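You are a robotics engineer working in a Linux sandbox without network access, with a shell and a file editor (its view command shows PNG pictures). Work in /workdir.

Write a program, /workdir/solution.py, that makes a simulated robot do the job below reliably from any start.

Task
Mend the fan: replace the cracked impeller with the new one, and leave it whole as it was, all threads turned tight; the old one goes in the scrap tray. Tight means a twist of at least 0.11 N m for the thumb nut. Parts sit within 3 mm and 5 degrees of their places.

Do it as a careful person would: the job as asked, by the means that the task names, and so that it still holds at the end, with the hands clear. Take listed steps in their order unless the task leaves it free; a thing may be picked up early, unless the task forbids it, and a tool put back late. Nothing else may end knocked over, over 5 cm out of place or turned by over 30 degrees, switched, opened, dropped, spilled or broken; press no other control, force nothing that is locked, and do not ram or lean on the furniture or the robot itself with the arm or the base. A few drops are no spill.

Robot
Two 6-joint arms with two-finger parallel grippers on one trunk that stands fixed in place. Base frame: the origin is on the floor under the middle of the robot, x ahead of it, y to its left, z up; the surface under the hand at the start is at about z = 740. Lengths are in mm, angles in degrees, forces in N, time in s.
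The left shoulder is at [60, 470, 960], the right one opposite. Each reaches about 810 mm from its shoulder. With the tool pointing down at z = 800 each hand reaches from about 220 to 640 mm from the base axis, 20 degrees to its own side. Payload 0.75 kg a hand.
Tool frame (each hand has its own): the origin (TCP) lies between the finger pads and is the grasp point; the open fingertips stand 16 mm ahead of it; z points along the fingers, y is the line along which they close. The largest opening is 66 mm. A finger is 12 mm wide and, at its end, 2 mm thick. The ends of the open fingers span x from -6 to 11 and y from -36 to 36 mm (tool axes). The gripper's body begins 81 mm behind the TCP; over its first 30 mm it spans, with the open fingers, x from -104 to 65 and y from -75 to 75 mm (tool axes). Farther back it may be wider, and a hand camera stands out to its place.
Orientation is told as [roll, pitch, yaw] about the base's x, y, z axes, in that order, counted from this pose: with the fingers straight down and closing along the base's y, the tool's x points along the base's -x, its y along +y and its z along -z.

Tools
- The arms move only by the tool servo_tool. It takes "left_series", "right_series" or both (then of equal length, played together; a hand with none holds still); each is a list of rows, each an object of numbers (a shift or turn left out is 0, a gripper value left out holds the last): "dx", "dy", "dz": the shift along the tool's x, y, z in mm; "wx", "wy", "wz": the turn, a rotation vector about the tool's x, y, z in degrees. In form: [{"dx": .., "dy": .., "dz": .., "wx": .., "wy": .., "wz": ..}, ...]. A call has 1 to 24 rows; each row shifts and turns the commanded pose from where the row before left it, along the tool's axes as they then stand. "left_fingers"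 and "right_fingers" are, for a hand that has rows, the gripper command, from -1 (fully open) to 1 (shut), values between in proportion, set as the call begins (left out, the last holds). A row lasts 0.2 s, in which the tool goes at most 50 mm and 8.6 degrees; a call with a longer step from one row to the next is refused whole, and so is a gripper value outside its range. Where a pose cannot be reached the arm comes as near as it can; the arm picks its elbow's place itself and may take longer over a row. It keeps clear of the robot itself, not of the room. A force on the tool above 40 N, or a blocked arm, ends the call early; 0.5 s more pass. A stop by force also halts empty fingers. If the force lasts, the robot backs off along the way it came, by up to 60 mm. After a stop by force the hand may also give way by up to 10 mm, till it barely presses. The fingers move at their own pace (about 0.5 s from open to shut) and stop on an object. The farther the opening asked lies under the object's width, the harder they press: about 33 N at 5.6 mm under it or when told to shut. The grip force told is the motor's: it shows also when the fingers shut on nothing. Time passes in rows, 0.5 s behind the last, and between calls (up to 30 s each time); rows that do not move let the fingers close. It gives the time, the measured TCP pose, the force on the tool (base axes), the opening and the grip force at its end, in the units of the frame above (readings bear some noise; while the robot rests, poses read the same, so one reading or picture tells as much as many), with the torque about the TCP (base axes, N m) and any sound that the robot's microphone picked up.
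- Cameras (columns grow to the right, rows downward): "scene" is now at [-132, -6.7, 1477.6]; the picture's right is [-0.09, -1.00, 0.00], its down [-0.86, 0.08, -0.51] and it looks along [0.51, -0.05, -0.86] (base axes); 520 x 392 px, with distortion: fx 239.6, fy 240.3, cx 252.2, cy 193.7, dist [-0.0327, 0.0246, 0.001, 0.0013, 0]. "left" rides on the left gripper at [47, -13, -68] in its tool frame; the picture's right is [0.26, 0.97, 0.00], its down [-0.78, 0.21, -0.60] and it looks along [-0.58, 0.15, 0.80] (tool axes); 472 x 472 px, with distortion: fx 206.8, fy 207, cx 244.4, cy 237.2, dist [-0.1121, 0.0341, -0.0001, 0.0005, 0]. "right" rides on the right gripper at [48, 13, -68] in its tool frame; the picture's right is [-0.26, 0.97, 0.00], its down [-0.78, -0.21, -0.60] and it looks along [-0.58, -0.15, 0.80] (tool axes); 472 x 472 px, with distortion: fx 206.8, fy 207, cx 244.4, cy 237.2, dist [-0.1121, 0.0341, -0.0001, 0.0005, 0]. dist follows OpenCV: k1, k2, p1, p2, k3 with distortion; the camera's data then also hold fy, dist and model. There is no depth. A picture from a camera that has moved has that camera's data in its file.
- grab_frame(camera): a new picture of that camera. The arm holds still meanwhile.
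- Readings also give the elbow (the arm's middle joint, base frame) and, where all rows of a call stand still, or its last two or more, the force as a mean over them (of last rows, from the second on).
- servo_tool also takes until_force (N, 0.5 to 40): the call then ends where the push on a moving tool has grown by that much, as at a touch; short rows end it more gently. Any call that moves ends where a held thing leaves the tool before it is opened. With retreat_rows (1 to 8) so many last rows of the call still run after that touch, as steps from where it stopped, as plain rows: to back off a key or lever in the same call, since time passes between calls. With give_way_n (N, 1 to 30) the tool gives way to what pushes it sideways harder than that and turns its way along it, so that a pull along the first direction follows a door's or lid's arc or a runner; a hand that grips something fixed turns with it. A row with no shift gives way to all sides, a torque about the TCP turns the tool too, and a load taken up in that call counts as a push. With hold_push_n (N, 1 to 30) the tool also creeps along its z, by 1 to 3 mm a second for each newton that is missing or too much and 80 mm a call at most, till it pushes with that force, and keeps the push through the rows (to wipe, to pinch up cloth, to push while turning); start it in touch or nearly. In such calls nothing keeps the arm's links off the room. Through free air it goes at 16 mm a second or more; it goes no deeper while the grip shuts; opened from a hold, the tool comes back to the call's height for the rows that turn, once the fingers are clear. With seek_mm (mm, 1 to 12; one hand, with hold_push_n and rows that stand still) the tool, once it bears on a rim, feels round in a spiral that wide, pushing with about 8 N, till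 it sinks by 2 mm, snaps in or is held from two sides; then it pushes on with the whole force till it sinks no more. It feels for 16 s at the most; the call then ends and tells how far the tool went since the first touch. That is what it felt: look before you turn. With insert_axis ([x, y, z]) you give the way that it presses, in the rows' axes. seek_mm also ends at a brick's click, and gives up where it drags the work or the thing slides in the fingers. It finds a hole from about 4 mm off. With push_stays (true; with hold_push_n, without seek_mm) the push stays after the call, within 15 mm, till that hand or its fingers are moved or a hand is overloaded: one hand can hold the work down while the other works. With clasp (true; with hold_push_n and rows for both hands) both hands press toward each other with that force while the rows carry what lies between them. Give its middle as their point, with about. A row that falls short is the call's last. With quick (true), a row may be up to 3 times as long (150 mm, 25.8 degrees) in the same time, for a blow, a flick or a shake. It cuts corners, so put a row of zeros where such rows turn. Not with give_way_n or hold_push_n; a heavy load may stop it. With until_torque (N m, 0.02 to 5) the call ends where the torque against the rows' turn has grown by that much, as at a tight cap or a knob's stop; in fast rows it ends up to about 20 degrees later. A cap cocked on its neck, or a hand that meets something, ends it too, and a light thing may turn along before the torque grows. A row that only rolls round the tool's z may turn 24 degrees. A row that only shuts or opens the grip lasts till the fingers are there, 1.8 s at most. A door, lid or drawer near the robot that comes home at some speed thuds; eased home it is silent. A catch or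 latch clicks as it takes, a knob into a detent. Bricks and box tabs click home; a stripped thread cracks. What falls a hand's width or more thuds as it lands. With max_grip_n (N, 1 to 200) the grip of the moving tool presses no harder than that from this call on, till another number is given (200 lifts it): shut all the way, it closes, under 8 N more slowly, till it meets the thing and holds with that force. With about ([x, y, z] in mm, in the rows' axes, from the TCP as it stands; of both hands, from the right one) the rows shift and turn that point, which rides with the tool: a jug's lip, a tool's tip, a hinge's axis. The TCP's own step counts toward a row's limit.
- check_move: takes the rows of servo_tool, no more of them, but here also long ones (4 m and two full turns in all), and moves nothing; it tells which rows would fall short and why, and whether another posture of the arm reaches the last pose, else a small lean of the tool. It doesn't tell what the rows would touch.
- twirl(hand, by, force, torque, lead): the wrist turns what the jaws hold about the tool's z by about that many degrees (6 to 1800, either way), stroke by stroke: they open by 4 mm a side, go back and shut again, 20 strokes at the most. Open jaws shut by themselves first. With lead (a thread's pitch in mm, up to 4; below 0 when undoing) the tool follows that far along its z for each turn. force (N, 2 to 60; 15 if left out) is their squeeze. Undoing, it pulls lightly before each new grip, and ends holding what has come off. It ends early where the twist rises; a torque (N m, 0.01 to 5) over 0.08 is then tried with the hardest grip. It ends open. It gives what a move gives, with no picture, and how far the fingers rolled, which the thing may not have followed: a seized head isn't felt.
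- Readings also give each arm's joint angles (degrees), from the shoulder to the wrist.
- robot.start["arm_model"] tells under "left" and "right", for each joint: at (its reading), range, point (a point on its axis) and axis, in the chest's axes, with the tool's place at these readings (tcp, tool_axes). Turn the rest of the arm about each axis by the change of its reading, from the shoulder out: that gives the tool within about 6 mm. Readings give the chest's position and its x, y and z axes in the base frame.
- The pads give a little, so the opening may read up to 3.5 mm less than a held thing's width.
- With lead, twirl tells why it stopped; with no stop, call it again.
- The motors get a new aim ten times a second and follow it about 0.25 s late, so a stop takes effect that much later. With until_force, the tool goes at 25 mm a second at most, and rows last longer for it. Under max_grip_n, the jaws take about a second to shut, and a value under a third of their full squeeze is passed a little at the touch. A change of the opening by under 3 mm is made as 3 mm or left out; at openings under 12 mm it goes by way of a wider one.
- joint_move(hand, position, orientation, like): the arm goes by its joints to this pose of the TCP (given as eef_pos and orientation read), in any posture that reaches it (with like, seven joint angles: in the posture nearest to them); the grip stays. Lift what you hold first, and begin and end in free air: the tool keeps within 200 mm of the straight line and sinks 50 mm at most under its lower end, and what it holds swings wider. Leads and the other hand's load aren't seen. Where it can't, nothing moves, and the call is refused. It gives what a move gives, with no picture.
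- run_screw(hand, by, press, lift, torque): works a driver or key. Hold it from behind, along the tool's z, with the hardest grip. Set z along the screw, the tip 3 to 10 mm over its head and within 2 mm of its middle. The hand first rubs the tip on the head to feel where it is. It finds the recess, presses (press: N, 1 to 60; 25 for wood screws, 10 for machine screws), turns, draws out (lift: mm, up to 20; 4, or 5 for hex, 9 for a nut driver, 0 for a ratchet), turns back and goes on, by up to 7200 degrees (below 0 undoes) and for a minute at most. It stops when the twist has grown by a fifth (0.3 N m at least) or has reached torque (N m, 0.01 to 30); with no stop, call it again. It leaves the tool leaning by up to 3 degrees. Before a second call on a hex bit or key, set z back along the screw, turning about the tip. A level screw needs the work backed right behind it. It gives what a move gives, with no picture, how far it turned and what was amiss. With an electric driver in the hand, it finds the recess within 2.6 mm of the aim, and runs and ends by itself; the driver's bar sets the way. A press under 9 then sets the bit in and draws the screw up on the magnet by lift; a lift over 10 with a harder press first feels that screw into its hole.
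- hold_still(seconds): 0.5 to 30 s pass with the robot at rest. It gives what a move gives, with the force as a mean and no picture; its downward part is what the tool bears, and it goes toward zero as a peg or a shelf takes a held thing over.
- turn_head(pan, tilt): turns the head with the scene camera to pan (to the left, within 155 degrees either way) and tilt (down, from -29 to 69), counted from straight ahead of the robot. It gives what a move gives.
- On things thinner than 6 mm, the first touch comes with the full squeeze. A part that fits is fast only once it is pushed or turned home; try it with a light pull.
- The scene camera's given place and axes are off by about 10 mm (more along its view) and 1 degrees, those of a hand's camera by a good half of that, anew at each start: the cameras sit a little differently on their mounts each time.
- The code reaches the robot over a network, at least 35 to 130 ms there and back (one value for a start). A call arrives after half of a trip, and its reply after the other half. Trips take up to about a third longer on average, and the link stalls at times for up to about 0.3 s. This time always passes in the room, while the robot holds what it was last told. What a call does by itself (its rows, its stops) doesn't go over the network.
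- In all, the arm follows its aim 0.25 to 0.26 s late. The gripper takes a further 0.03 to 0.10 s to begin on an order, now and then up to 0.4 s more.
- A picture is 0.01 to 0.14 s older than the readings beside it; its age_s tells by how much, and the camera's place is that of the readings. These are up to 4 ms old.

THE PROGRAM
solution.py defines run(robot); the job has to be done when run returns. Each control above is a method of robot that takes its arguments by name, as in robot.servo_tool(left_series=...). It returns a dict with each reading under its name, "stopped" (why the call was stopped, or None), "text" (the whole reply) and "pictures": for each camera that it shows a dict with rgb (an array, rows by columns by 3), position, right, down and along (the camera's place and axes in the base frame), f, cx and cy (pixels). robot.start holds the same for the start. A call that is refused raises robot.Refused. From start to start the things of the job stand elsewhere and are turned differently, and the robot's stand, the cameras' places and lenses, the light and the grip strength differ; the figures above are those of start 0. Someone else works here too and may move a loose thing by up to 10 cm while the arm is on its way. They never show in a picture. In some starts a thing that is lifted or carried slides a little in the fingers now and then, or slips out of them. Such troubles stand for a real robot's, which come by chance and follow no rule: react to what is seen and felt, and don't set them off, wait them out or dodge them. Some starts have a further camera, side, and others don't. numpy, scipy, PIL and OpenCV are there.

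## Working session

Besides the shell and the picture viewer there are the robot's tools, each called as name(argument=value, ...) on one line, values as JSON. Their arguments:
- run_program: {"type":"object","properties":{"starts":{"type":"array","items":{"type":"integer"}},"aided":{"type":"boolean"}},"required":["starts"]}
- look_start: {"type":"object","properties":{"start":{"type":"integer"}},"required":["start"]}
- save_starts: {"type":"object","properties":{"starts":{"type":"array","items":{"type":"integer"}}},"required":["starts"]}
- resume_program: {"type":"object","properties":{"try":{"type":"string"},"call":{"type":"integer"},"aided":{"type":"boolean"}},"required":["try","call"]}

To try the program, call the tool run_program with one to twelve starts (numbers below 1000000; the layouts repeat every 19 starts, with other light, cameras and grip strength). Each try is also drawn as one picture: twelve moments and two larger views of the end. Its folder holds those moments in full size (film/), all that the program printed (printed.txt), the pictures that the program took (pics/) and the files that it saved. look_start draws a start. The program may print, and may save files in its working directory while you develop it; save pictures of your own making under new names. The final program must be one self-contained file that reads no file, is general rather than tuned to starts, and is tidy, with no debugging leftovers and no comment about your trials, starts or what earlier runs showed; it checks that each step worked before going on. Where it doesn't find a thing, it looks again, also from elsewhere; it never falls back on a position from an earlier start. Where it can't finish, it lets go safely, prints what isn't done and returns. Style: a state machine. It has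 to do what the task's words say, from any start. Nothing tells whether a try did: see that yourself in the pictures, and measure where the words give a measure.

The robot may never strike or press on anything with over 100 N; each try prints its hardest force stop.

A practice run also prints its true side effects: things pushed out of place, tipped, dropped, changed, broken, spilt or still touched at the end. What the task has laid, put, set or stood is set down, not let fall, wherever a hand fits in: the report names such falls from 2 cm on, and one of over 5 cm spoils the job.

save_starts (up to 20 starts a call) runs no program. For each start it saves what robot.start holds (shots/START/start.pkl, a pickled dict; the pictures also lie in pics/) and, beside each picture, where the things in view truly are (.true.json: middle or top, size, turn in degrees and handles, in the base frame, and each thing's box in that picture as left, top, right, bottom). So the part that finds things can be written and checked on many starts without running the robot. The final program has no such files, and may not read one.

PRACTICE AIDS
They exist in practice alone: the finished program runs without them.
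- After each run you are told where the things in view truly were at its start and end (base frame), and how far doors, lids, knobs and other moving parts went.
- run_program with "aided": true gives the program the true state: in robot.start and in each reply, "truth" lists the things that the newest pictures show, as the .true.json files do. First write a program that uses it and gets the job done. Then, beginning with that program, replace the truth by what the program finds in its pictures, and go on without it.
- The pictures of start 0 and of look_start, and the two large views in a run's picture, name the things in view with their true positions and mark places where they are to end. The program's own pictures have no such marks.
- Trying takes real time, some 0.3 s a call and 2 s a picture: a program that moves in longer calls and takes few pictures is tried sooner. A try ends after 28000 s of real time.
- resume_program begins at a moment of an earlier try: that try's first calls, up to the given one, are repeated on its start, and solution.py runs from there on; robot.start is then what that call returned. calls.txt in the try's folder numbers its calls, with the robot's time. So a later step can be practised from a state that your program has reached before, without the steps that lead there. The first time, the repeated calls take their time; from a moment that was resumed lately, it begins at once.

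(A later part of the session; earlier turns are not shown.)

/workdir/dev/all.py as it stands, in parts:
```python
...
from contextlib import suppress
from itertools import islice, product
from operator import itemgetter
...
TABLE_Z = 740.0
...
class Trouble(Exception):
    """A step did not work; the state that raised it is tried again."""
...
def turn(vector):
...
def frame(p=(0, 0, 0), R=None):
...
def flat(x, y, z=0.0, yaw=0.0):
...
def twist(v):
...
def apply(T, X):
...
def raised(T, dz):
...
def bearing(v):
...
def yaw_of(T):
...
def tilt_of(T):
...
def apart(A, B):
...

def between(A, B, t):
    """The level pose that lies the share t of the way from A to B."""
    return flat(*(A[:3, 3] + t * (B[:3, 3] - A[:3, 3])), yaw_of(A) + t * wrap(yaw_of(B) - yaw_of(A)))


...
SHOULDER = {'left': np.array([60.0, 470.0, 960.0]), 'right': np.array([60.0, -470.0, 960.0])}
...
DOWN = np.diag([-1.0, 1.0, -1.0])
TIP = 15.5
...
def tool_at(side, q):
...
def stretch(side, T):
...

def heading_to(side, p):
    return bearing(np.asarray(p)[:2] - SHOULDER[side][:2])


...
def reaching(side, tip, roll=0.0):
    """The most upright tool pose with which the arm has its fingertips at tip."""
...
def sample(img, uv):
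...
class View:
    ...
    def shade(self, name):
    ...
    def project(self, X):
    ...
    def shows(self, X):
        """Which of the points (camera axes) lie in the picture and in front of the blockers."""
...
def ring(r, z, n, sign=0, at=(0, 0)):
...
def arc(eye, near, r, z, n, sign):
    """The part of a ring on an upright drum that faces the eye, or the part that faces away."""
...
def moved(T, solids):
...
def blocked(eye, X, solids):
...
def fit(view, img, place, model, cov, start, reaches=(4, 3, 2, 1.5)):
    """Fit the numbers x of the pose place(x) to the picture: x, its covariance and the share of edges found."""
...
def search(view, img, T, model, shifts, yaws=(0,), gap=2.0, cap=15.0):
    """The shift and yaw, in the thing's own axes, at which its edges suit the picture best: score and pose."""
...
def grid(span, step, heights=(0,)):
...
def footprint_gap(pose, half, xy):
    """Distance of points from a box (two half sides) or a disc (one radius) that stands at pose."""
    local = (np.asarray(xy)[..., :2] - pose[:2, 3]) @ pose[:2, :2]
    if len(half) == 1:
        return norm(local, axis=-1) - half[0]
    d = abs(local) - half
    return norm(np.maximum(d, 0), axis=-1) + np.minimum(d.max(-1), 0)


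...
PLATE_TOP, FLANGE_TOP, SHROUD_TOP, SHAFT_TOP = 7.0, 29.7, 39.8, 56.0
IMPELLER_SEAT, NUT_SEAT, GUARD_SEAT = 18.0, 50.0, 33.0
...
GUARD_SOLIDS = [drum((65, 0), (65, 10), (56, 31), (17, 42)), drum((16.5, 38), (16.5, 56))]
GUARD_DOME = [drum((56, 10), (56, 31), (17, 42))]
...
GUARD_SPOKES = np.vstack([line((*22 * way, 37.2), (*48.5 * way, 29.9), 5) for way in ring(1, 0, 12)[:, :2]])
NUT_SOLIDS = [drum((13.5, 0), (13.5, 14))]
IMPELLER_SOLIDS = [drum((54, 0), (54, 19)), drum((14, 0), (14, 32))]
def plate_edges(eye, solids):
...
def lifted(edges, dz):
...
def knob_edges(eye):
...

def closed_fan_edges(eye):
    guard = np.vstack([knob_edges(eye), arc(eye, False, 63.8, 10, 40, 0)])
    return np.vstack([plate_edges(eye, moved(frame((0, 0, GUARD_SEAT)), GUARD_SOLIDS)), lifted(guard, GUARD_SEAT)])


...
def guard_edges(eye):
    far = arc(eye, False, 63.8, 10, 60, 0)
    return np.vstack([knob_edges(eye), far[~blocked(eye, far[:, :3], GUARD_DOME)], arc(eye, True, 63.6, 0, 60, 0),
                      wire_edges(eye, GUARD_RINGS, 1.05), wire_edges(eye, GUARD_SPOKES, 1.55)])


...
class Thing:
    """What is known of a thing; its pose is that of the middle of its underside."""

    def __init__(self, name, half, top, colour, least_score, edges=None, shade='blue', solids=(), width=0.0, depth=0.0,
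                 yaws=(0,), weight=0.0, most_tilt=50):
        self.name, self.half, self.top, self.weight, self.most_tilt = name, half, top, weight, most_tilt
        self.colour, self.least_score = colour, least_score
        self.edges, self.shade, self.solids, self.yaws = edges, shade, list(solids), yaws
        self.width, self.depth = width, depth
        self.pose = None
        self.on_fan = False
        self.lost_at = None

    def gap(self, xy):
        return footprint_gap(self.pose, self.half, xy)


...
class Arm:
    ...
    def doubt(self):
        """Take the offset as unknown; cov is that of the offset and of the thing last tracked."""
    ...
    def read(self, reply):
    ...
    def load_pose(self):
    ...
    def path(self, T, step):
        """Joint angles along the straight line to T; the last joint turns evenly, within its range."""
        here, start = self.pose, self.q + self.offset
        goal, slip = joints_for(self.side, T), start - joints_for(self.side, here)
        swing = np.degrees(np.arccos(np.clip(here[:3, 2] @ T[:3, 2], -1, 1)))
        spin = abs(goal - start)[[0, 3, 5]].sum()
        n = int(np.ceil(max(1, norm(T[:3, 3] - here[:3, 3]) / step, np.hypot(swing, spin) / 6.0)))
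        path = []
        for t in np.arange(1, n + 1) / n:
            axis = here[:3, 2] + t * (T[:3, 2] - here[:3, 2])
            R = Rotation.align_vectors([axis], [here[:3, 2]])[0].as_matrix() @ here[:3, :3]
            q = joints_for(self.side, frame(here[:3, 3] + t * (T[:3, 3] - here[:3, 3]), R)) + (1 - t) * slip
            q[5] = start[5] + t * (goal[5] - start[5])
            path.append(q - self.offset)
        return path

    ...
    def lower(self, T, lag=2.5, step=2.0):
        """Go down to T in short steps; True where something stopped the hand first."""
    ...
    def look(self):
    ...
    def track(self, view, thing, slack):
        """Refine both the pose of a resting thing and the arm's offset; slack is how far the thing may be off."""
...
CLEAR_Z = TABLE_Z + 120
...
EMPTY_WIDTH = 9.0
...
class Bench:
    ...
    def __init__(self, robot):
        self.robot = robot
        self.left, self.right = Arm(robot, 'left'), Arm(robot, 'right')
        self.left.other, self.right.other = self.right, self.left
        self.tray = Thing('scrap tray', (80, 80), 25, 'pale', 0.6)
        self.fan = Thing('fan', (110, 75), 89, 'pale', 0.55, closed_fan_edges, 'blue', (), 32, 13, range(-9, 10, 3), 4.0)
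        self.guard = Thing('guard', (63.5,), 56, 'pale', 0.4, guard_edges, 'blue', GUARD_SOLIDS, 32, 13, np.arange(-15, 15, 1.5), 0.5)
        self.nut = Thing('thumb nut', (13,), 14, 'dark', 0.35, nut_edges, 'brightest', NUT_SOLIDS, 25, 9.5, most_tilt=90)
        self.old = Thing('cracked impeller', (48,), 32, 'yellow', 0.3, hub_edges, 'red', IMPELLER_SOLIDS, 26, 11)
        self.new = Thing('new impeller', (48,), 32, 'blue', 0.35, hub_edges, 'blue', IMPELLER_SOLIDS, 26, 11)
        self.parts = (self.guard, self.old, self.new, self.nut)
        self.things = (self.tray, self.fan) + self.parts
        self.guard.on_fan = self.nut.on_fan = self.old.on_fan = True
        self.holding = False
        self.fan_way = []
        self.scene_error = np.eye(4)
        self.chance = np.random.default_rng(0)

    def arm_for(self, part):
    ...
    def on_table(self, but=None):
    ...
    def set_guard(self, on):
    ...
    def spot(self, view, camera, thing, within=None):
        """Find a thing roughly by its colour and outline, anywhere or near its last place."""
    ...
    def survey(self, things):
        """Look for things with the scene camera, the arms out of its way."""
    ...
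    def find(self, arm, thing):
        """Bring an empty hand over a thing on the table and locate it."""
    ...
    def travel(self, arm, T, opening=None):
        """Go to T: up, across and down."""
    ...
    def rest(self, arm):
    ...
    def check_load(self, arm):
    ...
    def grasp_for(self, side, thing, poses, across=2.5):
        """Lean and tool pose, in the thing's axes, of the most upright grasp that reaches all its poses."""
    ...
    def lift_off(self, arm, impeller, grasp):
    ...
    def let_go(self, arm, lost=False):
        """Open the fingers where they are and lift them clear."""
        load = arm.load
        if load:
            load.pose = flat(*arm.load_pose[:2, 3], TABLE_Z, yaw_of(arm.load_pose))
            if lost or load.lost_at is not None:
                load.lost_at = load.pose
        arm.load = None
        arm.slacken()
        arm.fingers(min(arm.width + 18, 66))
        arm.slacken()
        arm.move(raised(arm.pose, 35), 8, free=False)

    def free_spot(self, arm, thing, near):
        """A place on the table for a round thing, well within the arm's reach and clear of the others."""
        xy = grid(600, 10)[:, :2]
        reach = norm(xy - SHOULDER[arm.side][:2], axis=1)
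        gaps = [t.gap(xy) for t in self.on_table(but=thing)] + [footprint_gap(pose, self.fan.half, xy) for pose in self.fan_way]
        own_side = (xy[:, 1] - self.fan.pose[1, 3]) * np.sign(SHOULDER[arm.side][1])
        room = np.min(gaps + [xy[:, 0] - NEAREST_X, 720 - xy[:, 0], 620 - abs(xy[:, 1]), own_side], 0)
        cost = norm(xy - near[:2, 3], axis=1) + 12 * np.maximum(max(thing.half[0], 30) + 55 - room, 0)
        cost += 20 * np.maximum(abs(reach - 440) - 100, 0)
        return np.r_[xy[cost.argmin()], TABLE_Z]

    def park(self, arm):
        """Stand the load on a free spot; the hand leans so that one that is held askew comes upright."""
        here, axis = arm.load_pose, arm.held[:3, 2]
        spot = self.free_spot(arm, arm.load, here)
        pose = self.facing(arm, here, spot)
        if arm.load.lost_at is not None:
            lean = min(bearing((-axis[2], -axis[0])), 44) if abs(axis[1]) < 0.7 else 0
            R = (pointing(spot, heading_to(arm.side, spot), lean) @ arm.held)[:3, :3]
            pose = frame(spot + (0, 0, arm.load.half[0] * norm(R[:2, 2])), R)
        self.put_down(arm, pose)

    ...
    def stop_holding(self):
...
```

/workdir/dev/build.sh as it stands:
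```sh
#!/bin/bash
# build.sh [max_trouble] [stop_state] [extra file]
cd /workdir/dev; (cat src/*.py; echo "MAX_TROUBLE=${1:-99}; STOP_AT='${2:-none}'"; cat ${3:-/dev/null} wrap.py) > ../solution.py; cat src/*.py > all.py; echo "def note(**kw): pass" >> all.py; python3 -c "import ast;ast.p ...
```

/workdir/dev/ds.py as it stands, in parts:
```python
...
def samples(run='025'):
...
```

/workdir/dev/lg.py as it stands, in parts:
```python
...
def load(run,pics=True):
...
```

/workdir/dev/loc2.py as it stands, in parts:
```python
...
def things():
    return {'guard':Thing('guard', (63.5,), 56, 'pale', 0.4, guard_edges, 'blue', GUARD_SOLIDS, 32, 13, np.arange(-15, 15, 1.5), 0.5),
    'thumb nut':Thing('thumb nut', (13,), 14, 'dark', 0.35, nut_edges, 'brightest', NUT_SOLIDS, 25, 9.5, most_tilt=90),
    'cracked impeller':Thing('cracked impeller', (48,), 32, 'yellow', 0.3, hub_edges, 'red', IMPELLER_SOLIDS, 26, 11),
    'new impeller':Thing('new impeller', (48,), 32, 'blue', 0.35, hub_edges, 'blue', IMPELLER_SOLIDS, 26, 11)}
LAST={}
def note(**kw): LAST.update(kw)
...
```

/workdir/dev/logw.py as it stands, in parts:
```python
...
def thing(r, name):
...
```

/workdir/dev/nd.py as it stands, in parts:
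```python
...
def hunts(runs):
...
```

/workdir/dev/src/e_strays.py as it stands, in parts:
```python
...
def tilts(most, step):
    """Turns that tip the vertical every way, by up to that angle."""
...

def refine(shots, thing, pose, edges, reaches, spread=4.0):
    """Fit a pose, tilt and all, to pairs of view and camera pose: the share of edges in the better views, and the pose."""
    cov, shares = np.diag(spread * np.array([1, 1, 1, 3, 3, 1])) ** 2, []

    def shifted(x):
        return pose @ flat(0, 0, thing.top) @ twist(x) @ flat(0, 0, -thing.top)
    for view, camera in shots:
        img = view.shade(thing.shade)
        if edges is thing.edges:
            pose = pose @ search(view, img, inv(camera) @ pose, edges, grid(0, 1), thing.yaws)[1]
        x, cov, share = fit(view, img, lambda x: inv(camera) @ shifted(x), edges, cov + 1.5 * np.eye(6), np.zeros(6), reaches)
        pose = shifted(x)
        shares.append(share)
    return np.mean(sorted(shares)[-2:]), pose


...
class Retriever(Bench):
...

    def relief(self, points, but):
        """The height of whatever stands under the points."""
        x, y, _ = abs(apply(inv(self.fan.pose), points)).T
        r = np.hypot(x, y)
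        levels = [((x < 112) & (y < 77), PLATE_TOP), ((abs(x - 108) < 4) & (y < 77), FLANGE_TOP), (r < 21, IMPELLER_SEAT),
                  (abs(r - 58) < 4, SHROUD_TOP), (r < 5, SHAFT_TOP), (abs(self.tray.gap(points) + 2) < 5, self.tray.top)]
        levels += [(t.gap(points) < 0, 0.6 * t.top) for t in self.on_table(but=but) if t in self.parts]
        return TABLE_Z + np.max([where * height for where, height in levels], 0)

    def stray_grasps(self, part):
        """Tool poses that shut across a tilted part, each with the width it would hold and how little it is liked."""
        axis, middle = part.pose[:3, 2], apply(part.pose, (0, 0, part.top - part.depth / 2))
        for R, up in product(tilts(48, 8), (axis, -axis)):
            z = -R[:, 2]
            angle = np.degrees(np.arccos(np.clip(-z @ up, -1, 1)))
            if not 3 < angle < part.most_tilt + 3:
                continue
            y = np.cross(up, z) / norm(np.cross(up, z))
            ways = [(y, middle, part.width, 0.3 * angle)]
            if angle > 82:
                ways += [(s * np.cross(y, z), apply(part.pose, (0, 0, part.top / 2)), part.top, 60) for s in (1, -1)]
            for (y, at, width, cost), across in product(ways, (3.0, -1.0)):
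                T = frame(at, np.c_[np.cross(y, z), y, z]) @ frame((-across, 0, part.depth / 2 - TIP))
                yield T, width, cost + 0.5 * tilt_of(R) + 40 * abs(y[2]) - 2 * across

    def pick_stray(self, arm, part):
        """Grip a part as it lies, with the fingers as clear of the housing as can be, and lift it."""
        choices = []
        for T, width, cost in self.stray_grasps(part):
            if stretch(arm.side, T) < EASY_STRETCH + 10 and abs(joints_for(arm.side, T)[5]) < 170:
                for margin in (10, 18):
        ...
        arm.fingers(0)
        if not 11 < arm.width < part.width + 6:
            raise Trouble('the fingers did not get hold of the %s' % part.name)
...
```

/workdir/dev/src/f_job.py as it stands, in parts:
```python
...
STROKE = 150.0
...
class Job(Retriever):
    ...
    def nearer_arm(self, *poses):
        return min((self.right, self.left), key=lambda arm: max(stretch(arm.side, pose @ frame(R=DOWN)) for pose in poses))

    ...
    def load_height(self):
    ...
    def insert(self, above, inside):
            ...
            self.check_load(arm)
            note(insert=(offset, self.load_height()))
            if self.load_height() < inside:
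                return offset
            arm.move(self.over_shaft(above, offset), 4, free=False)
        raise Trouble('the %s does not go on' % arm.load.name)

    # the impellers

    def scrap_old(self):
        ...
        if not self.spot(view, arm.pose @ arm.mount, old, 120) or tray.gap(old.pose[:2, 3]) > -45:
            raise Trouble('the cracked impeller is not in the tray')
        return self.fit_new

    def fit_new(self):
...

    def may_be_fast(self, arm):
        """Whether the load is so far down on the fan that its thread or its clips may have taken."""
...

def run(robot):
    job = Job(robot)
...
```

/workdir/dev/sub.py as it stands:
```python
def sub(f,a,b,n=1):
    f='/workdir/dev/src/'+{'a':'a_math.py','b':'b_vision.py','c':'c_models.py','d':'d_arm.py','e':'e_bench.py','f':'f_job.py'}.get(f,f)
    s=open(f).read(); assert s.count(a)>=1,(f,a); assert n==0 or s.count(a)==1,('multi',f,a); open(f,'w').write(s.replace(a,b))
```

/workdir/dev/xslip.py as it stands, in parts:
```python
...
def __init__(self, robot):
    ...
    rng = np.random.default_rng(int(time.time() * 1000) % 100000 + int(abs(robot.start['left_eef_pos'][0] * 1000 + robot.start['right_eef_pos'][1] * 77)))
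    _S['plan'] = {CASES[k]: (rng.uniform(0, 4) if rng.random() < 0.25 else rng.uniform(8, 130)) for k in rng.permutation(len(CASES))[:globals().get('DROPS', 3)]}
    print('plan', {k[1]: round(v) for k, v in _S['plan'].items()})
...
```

```bash
cd /workdir/dev; cp -r src src_026; python3 - <<'EOF'
from sub import sub
# models
sub('c',"""def closed_fan_edges(eye):
    guard = np.vstack([knob_edges(eye), arc(eye, False, 63.8, 10, 40, 0)])
    return np.vstack([plate_edges(eye, moved(frame((0, 0, GUARD_SEAT)), GUARD_SOLIDS)), lifted(guard, GUARD_SEAT)])
""","""def far_rim_edges(eye, n):
    edges = arc(eye, False, 63.8, 10, n, 0)
    return edges[~blocked(eye, edges[:, :3], GUARD_DOME)]


def closed_fan_edges(eye):
    guard = np.vstack([knob_edges(eye), far_rim_edges(eye - (0, 0, GUARD_SEAT), 40)])
    return np.vstack([plate_edges(eye, moved(frame((0, 0, GUARD_SEAT)), GUARD_SOLIDS)), lifted(guard, GUARD_SEAT)])
""")
sub('c',"""    far = arc(eye, False, 63.8, 10, 60, 0)
    return np.vstack([knob_edges(eye), far[~blocked(eye, far[:, :3], GUARD_DOME)], arc""","""    return np.vstack([knob_edges(eye), far_rim_edges(eye, 60), arc""")
sub('c',"NUT_SOLIDS =","NUT_BODY = np.vstack([ring(9.5, z, 12)[:, :3] for z in (2, 12)])\nNUT_SOLIDS =")
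sub('c','''"""What is known of a thing; its pose is that of the middle of its underside."""''','''"""What is known of a thing. Its pose is that of the middle of its underside; lost_at is where a stray one was last."""''')
sub('c',"""    def gap(self, xy):""","""    def overturned(self, pose):
        return pose @ frame((0, 0, self.top), turn((180, 0, 0)))

    def gap(self, xy):""")
sub('b',"""    local = (np.asarray(xy)[..., :2] - pose[:2, 3]) @ pose[:2, :2]
    if len(half) == 1:
        return norm(local, axis=-1) - half[0]
    d = abs(local) - half
""","""    local = np.asarray(xy)[..., :2] - pose[:2, 3]
    if len(half) == 1:
        return norm(local, axis=-1) - half[0]
    d = abs(local @ pose[:2, :2]) - half
""")
sub('a',"""def between(A, B, t):""","""def on_the_table(T):
    return flat(*T[:2, 3], TABLE_Z, yaw_of(T))


def between(A, B, t):""")
sub('a',"""def heading_to(side, p):""","""def range_of(side, T):
    return norm(T[:2, 3] - SHOULDER[side][:2])


def heading_to(side, p):""")
# straight wrist
sub('d',"""Joint angles along the straight line to T; the last joint turns evenly, within its range.""","""Joint angles along the straight line to T; the tool rolls evenly, within the last joint's range.""")
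sub('d',"""        path = []
        for t in np.arange(1, n + 1) / n:""","""        path = []

        def roll_of(q):
            return q[5] + q[3] * np.cos(np.radians(q[4]))
        for t in np.arange(1, n + 1) / n:""")
sub('d',"""            q[5] = start[5] + t * (goal[5] - start[5])
""","""            q[5] += (1 - t) * roll_of(start) + t * roll_of(goal) - roll_of(q)
""")
# bench
sub('e',"""        self.holding = False
        self.fan_way""","""        self.impeller = self.old
        self.holding = False
        self.fan_way""")
sub('e',"""            load.pose = flat(*arm.load_pose[:2, 3], TABLE_Z, yaw_of(arm.load_pose))
            if lost or load.lost_at is not None:
                load.lost_at = load.pose
""","""            load.pose = on_the_table(arm.load_pose)
            if lost or load.lost_at is not None:
                load.lost_at = arm.load_pose
""")
sub('e',"""        reach = norm(xy - SHOULDER[arm.side][:2], axis=1)
        gaps = [t.gap(xy) for t in self.on_table(but=thing)] + [footprint_gap(pose, self.fan.half, xy) for pose in self.fan_way]
""","""        outward = xy - SHOULDER[arm.side][:2]
        reach = norm(outward, axis=1)
        under_hand = xy - outward / (reach[:, None] + 1) * (0 if thing.lost_at is None else 80)
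        gaps = [t.gap(p) for t in self.on_table(but=thing) for p in (xy, under_hand)]
        gaps += [footprint_gap(pose, self.fan.half, xy) for pose in self.fan_way]
""")
sub('e',"cost = norm(xy - near[:2, 3], axis=1) +","cost = norm(xy - near[:2], axis=1) +")
sub('e',"    def park(self, arm):","    def park(self, arm, near=None):")
sub('e',"spot = self.free_spot(arm, arm.load, here)","spot = self.free_spot(arm, arm.load, here[:3, 3] if near is None else near)")
sub('e',"lean = min(bearing((-axis[2], -axis[0])), 44) if","lean = np.clip(bearing((-axis[2], -axis[0])), 0, 44) if")
sub('e',"""            pose = frame(spot + (0, 0, arm.load.half[0] * norm(R[:2, 2])), R)""","""            pose = frame(spot + (0, 0, arm.load.half[0] * norm(R[:2, 2]) + arm.load.top * max(-R[2, 2], 0)), R)""")
# job
sub('f',"max(stretch(arm.side, pose @ frame(R=DOWN)) for pose in poses)","max(range_of(arm.side, pose) for pose in poses)")
sub('f',"""            raise Trouble('the cracked impeller is not in the tray')
""","""            raise Trouble('the cracked impeller is not in the tray')
        self.impeller = self.new
""")
sub('f',"""            note(insert=(offset, self.load_height()))
            arm.roll(STROKE, 12)
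""","""            note(insert=(offset, self.load_height()))
            self.check_load(arm)
            if self.load_height() < SHAFT_TOP - 3.5:
                self.park(arm)
                nut.lost_at = nut.overturned(nut.pose)
                raise Trouble('the nut slides over the thread, so it is upside down')
            arm.roll(STROKE, 12)
""")
s=open('src/f_job.py').read(); a=s.index('    def may_be_fast'); b=s.index('def run(robot)')
s=s[:a]+'''    def hangs_free(self, arm):
        """Whether the hand holds something that neither the thread nor the clips of the fan may have taken."""
        if not arm.load or arm.width < EMPTY_WIDTH:
            return False
        limit = {self.nut: SHAFT_TOP + 1, self.guard: SHROUD_TOP}.get(arm.load, -np.inf)
        return apart(arm.load_pose, self.fan.pose) > 6 or arm.load_pose[2, 3] > TABLE_Z + limit

    def free_hands(self):
        """Put down what is held, on a free spot or else right below, and bring both hands off the work."""
        for arm in (self.right, self.left):
            arm.doubt()
            if self.hangs_free(arm) and arm.load in self.parts:
                with suppress(Trouble):
                    self.park(arm)
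            if self.hangs_free(arm):
                arm.lower(raised(arm.pose, TABLE_Z - 15 - arm.load_pose[2, 3]), lag=3.5, step=3.0)
            if arm is self.left and self.holding:
                self.stop_holding()
            elif arm.load or arm.pose[2, 3] < CLEAR_Z:
                self.let_go(arm, lost=True)


'''+s[b:]
open('src/f_job.py','w').write(s)
s=open('src/e_strays.py').read(); a=s.index('def refine('); b=s.index('    def relief(')
s=s[:a]+'''def dark_level(img):
    return 0.75 * np.percentile(img, 65)


def darkness(view, T):
    """How much of a nut at T (camera axes) is dark in the picture."""
    X, img = apply(T, NUT_BODY), view.shade('brightest')
    dark = sample(img, view.project(X[view.shows(X)])) < dark_level(img)
    return dark.sum() / max(len(dark), 1)


def refine(shots, thing, pose, edges, reaches, spread=4.0):
    """Fit a pose, tilt and all, to pairs of view and camera pose: how well it suits the better views, and the pose."""
    cov, shares = np.diag(spread * np.array([1, 1, 1, 3, 3, 1])) ** 2, []

    def shifted(x):
        return pose @ flat(0, 0, thing.top) @ twist(x) @ flat(0, 0, -thing.top)
    for view, camera in shots:
        img = view.shade(thing.shade)
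        if edges is guard_edges:
            pose = pose @ search(view, img, inv(camera) @ pose, edges, grid(0, 1), thing.yaws)[1]
        x, cov, share = fit(view, img, lambda x: inv(camera) @ shifted(x), edges, cov + 1.5 * np.eye(6), np.zeros(6), reaches)
        pose = shifted(x)
        if edges is nut_edges:
            share = np.sqrt(share) * darkness(view, inv(camera) @ pose)
        shares.append(share)
    return np.mean(sorted(shares)[-2:]), pose


def locate(shots, thing, place):
    """The pose of a part that lies tilted or on top of something within 70 mm of place, or None."""
    rough_edges = knob_edges if thing.edges is guard_edges else thing.edges
    shifts, guesses = grid(70, 2.0, np.arange(-24, 35, 11.5)), []
    for k, (view, camera) in enumerate(shots):
        img = view.shade(thing.shade)
        if thing.edges is nut_edges:
            img = np.minimum(img, 1.1 * dark_level(img))
        for R in tilts(min(thing.most_tilt, 90), 22):
            pose = frame((*place[:2, 3], TABLE_Z + thing.top + 24), R) @ flat(0, 0, -thing.top, yaw_of(thing.lost_at))
            score, shift = search(view, img, inv(camera) @ pose, rough_edges, shifts @ pose[:3, :3])
            guesses.append((score, shots[k:] + shots[:k], pose @ shift))
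    results = []
    for _, ordered, pose in sorted(guesses, key=first)[-14:]:
        for edges, reaches in product((rough_edges, thing.edges, thing.edges), ((6, 4, 3, 2), (3, 2, 1.5))):
            share, pose = refine(ordered, thing, pose, edges, reaches)
        results.append((share, pose))
    share, pose = max(results, key=first)
    note(located=(share, pose, tilt_of(pose)))
    if share < 0.72:
        return None
    return pose if pose[:3, 2] @ (thing.lost_at[:3, 2] + (0, 0, 0.5)) > 0 else thing.overturned(pose)


class Retriever(Bench):
    """Finds parts that have gone astray and stands them on the table again."""

    def retrieve(self):
        for _ in range(8):
            strays = [part for part in self.parts if part.lost_at is not None]
            if not strays:
                return
            self.retrieve_part(strays[0])
        raise Trouble('the %s does not come to stand' % strays[0].name)

    def retrieve_part(self, part):
        """Take one step towards having the part upright on the table or in its place on the fan."""
        arm, impeller = self.arm_for(part), self.impeller
        if not self.hunt(arm, part):
            if part is self.nut:
                self.move_aside(impeller)
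            raise Trouble('the %s is not to be seen' % part.name)
        middle = apply(part.pose, (0, 0, part.top / 2))
        height, level = middle[2] - part.top / 2 - TABLE_Z, tilt_of(part.pose) < 10
        off_axis = norm(middle[:2] - self.fan.pose[:2, 3])
        seat = {self.guard: GUARD_SEAT, self.nut: SHAFT_TOP * impeller.on_fan}.get(part, IMPELLER_SEAT)
        room = min(t.gap(middle) for t in self.on_table(but=part)) - part.half[0]
        under_blades = off_axis < 56 and height < 32 if impeller.on_fan else impeller.gap(middle) < 0 and height < 3
        note(stray=(part.name, height, off_axis, tilt_of(part.pose), room))
        if level and off_axis < 4 and height < seat + 4:
            part.on_fan, part.lost_at = True, None
            self.set_guard(self.guard.on_fan)
        elif level and height < 6 and room > 25:
            part.pose, part.lost_at = on_the_table(part.pose), None
        elif part is self.nut and under_blades:
            self.move_aside(impeller)
        else:
            self.pick_stray(arm, part)
            self.park(arm)

    def move_aside(self, impeller):
        """Stand an impeller that may cover the nut somewhere else, within the right arm's reach."""
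        arm = self.arm_for(impeller)
        if impeller.on_fan:
            self.rest(arm.other)
            self.find(arm, self.fan)
            self.nut.pose = self.fan.pose
            self.lift_off(arm, impeller, self.grasp_for(arm.side, impeller, [self.seat(IMPELLER_SEAT)])[1])
        else:
            self.nut.pose = self.nut.lost_at = impeller.lost_at = impeller.pose
            if not self.hunt(arm, impeller):
                return
            self.pick_stray(arm, impeller)
        self.park(arm, SHOULDER['right'] if arm is self.left else None)

    def hiding_places(self, arm, part):
        yield part.lost_at
        if self.spot(arm.look(), arm.pose @ arm.mount, part, 250):
            yield part.pose
        yield from [t.pose for t in self.on_table(but=part) if t in self.parts]
        yield from [self.fan.pose @ flat(x, 0) for x in (0, 80, -80)]
        with suppress(Trouble):
            self.survey([part])
            yield part.pose

    def hunt(self, arm, part):
        """Look at one place after another, from three sides each."""
        self.rest(arm.other)
        part.pose, seen = on_the_table(part.lost_at), []
        for place in self.hiding_places(arm, part):
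            if range_of(arm.side, place) > 730 or any(apart(place, other) < 35 for other in seen):
                continue
            seen.append(place)
            self.travel(arm, reaching(arm.side, (*place[:2, 3], TABLE_Z + part.top + 100)), opening=66)
            views = []
            for roll in (-120, 120, 0):
                arm.roll(roll)
                views.append((arm.look(), arm.q))
                arm.track(views[-1][0], self.fan, 3)
            pose = locate([(view, tool_at(arm.side, q + arm.offset) @ arm.mount) for view, q in views], part, place)
            if pose is not None:
                part.pose = part.lost_at = pose
                return True
        part.pose = on_the_table(part.lost_at)
        return False

'''+s[b:]
a=s.index('    def stray_grasps(');b=s.index('    def pick_stray(')
s=s[:a]+'''    def stray_grasps(self, part):
        """Tool poses that shut across a tilted part, each with the width it would hold and how little it is liked."""
        axis = part.pose[:3, 2]
        for R in tilts(48, 8):
            z = -R[:, 2]
            angle = np.degrees(np.arccos(np.clip(-z @ axis, -1, 1)))
            if not 3 < angle < part.most_tilt:
                continue
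            y = np.cross(axis, z) / norm(np.cross(axis, z))
            ways = [(y, part.top - part.depth / 2 if angle < 75 else part.top / 2, part.width, 0.3 * angle)]
            if abs(angle - 90) < 8:
                ways += [(s * np.cross(y, z), part.top / 2, part.top, 60) for s in (1, -1)]
            for (y, height, width, cost), across in product(ways, (3.0, -1.0)):
                T = frame(apply(part.pose, (0, 0, height)), np.c_[np.cross(y, z), y, z]) @ frame((-across, 0, part.depth / 2 - TIP))
                yield T, width, cost + 0.5 * tilt_of(R) + 40 * abs(y[2]) - 2 * across

'''+s[b:]
s=s.replace("if not 11 < arm.width < part.width + 6:","if not width - 5 < arm.width < width + 6:")
open('src/e_strays.py','w').write(s)
sub('e',"most_tilt=90","most_tilt=152")
sub('c',"most_tilt=50","most_tilt=53")
sub('a',"from itertools import islice, product","from itertools import product")
EOF
./build.sh 8; cat > loc3.py <<'EOF'
from loc2 import *
import nd
T=things(); th=T['thumb nut']; J=[]
for s in samples():
    if s['name']=='thumb nut': J.append((s['id'],[(v,v.raw) for v in s['views']],s['guess'],np.array(s['truth']['centre'])))
for h in nd.hunts(['026']):
    if h['id'][:2]=='82' and int(h['id'][3:])>570: continue
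    J.append((h['id'],h['shots'],flat(*apply(h['place'],(2.5,0,TIP))[:2],740),np.array(h['truth']['centre'])))
for j,(id,shots,place,c) in enumerate(J):
    if j%2!=int(sys.argv[1]): continue
    t0=time.time(); th.lost_at=place; P=locate(shots,th,place); sh,P2,tl=LAST['located']
    print(id,f'{time.time()-t0:.0f}s sh{sh:.2f} err{norm(apply(P2,(0,0,7))-c):.0f} tilt{tl:.0f} true-off {norm(c[:2]-place[:2,3]):.0f}',flush=True)
EOF
export OMP_NUM_THREADS=1 OPENBLAS_NUM_THREADS=1; (timeout 1500 python3 loc3.py 0 > /tmp/l0.txt 2>&1 &  timeout 1500 python3 loc3.py 1 > /tmp/l1.txt 2>&1; wait); sort /tmp/l0.txt /tmp/l1.txt
```

```text
Still running in the background as job /tmp/bash_jobs.1000/2ba37206a4c3 (pid 2820).
```

```bash
cat /tmp/bash_jobs.1000/2ba37206a4c3/stdout /tmp/bash_jobs.1000/2ba37206a4c3/stderr
```

```text
71:409 36s sh0.96 err4 tilt89 true-off 106
71:451 36s sh0.99 err3 tilt2 true-off 3
72:295 36s sh0.92 err5 tilt1 true-off 56
72:340 35s sh0.99 err8 tilt1 true-off 5
75:308 35s sh0.94 err4 tilt1 true-off 4
78:351 35s sh0.90 err2 tilt57 true-off 31
78:398 35s sh0.66 err228 tilt71 true-off 229
78:408 35s sh0.38 err273 tilt105 true-off 284
78:417 35s sh0.68 err219 tilt49 true-off 183
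78n 35s sh0.84 err2 tilt28 true-off 20
80n 35s sh0.98 err4 tilt2 true-off 29
81:1703 36s sh0.85 err3 tilt63 true-off 43
81:1746 36s sh0.69 err331 tilt73 true-off 340
81:1756 37s sh0.64 err344 tilt94 true-off 288
81:413 37s sh0.83 err2 tilt25 true-off 38
81:423 37s sh0.78 err3 tilt23 true-off 32
81:465 36s sh0.67 err314 tilt80 true-off 301
81:475 35s sh0.56 err294 tilt56 true-off 240
81:483 36s sh0.44 err328 tilt114 true-off 369
81:492 36s sh0.60 err111 tilt89 true-off 149
81:501 35s sh0.91 err2 tilt26 true-off 42
81:539 35s sh1.00 err3 tilt2 true-off 2
82:486 37s sh0.95 err5 tilt20 true-off 11
82:527 36s sh0.42 err71 tilt101 true-off 136
82:537 36s sh0.60 err126 tilt69 true-off 163
82:546 36s sh0.63 err130 tilt66 true-off 143
82:555 36s sh0.58 err194 tilt83 true-off 175
82:564 34s sh0.55 err13 tilt94 true-off 49
82n 35s sh0.88 err3 tilt0 true-off 2
84n 34s sh0.93 err3 tilt2 true-off 9
85n 35s sh0.83 err4 tilt61 true-off 14
86n 34s sh0.68 err2 tilt82 true-off 34
88n 35s sh0.80 err4 tilt21 true-off 38
89n 36s sh0.96 err6 tilt1 true-off 6
90n 37s sh0.93 err6 tilt91 true-off 30
```

```bash
cd /workdir/dev; python3 - <<'EOF'
from sub import sub
sub('e_strays.py',"if share < 0.72:","if share < 0.75:")
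EOF
(echo "CASES=[('thumb nut','undo_nut'),('thumb nut','do_up_nut')]; DROPS=2"; sed 's/rng.uniform(8, 130)/rng.uniform(8, 90)/' xslip.py) > /tmp/x.py; ./build.sh 14 put_fan_back /tmp/x.py
```

```text
(no output)
```

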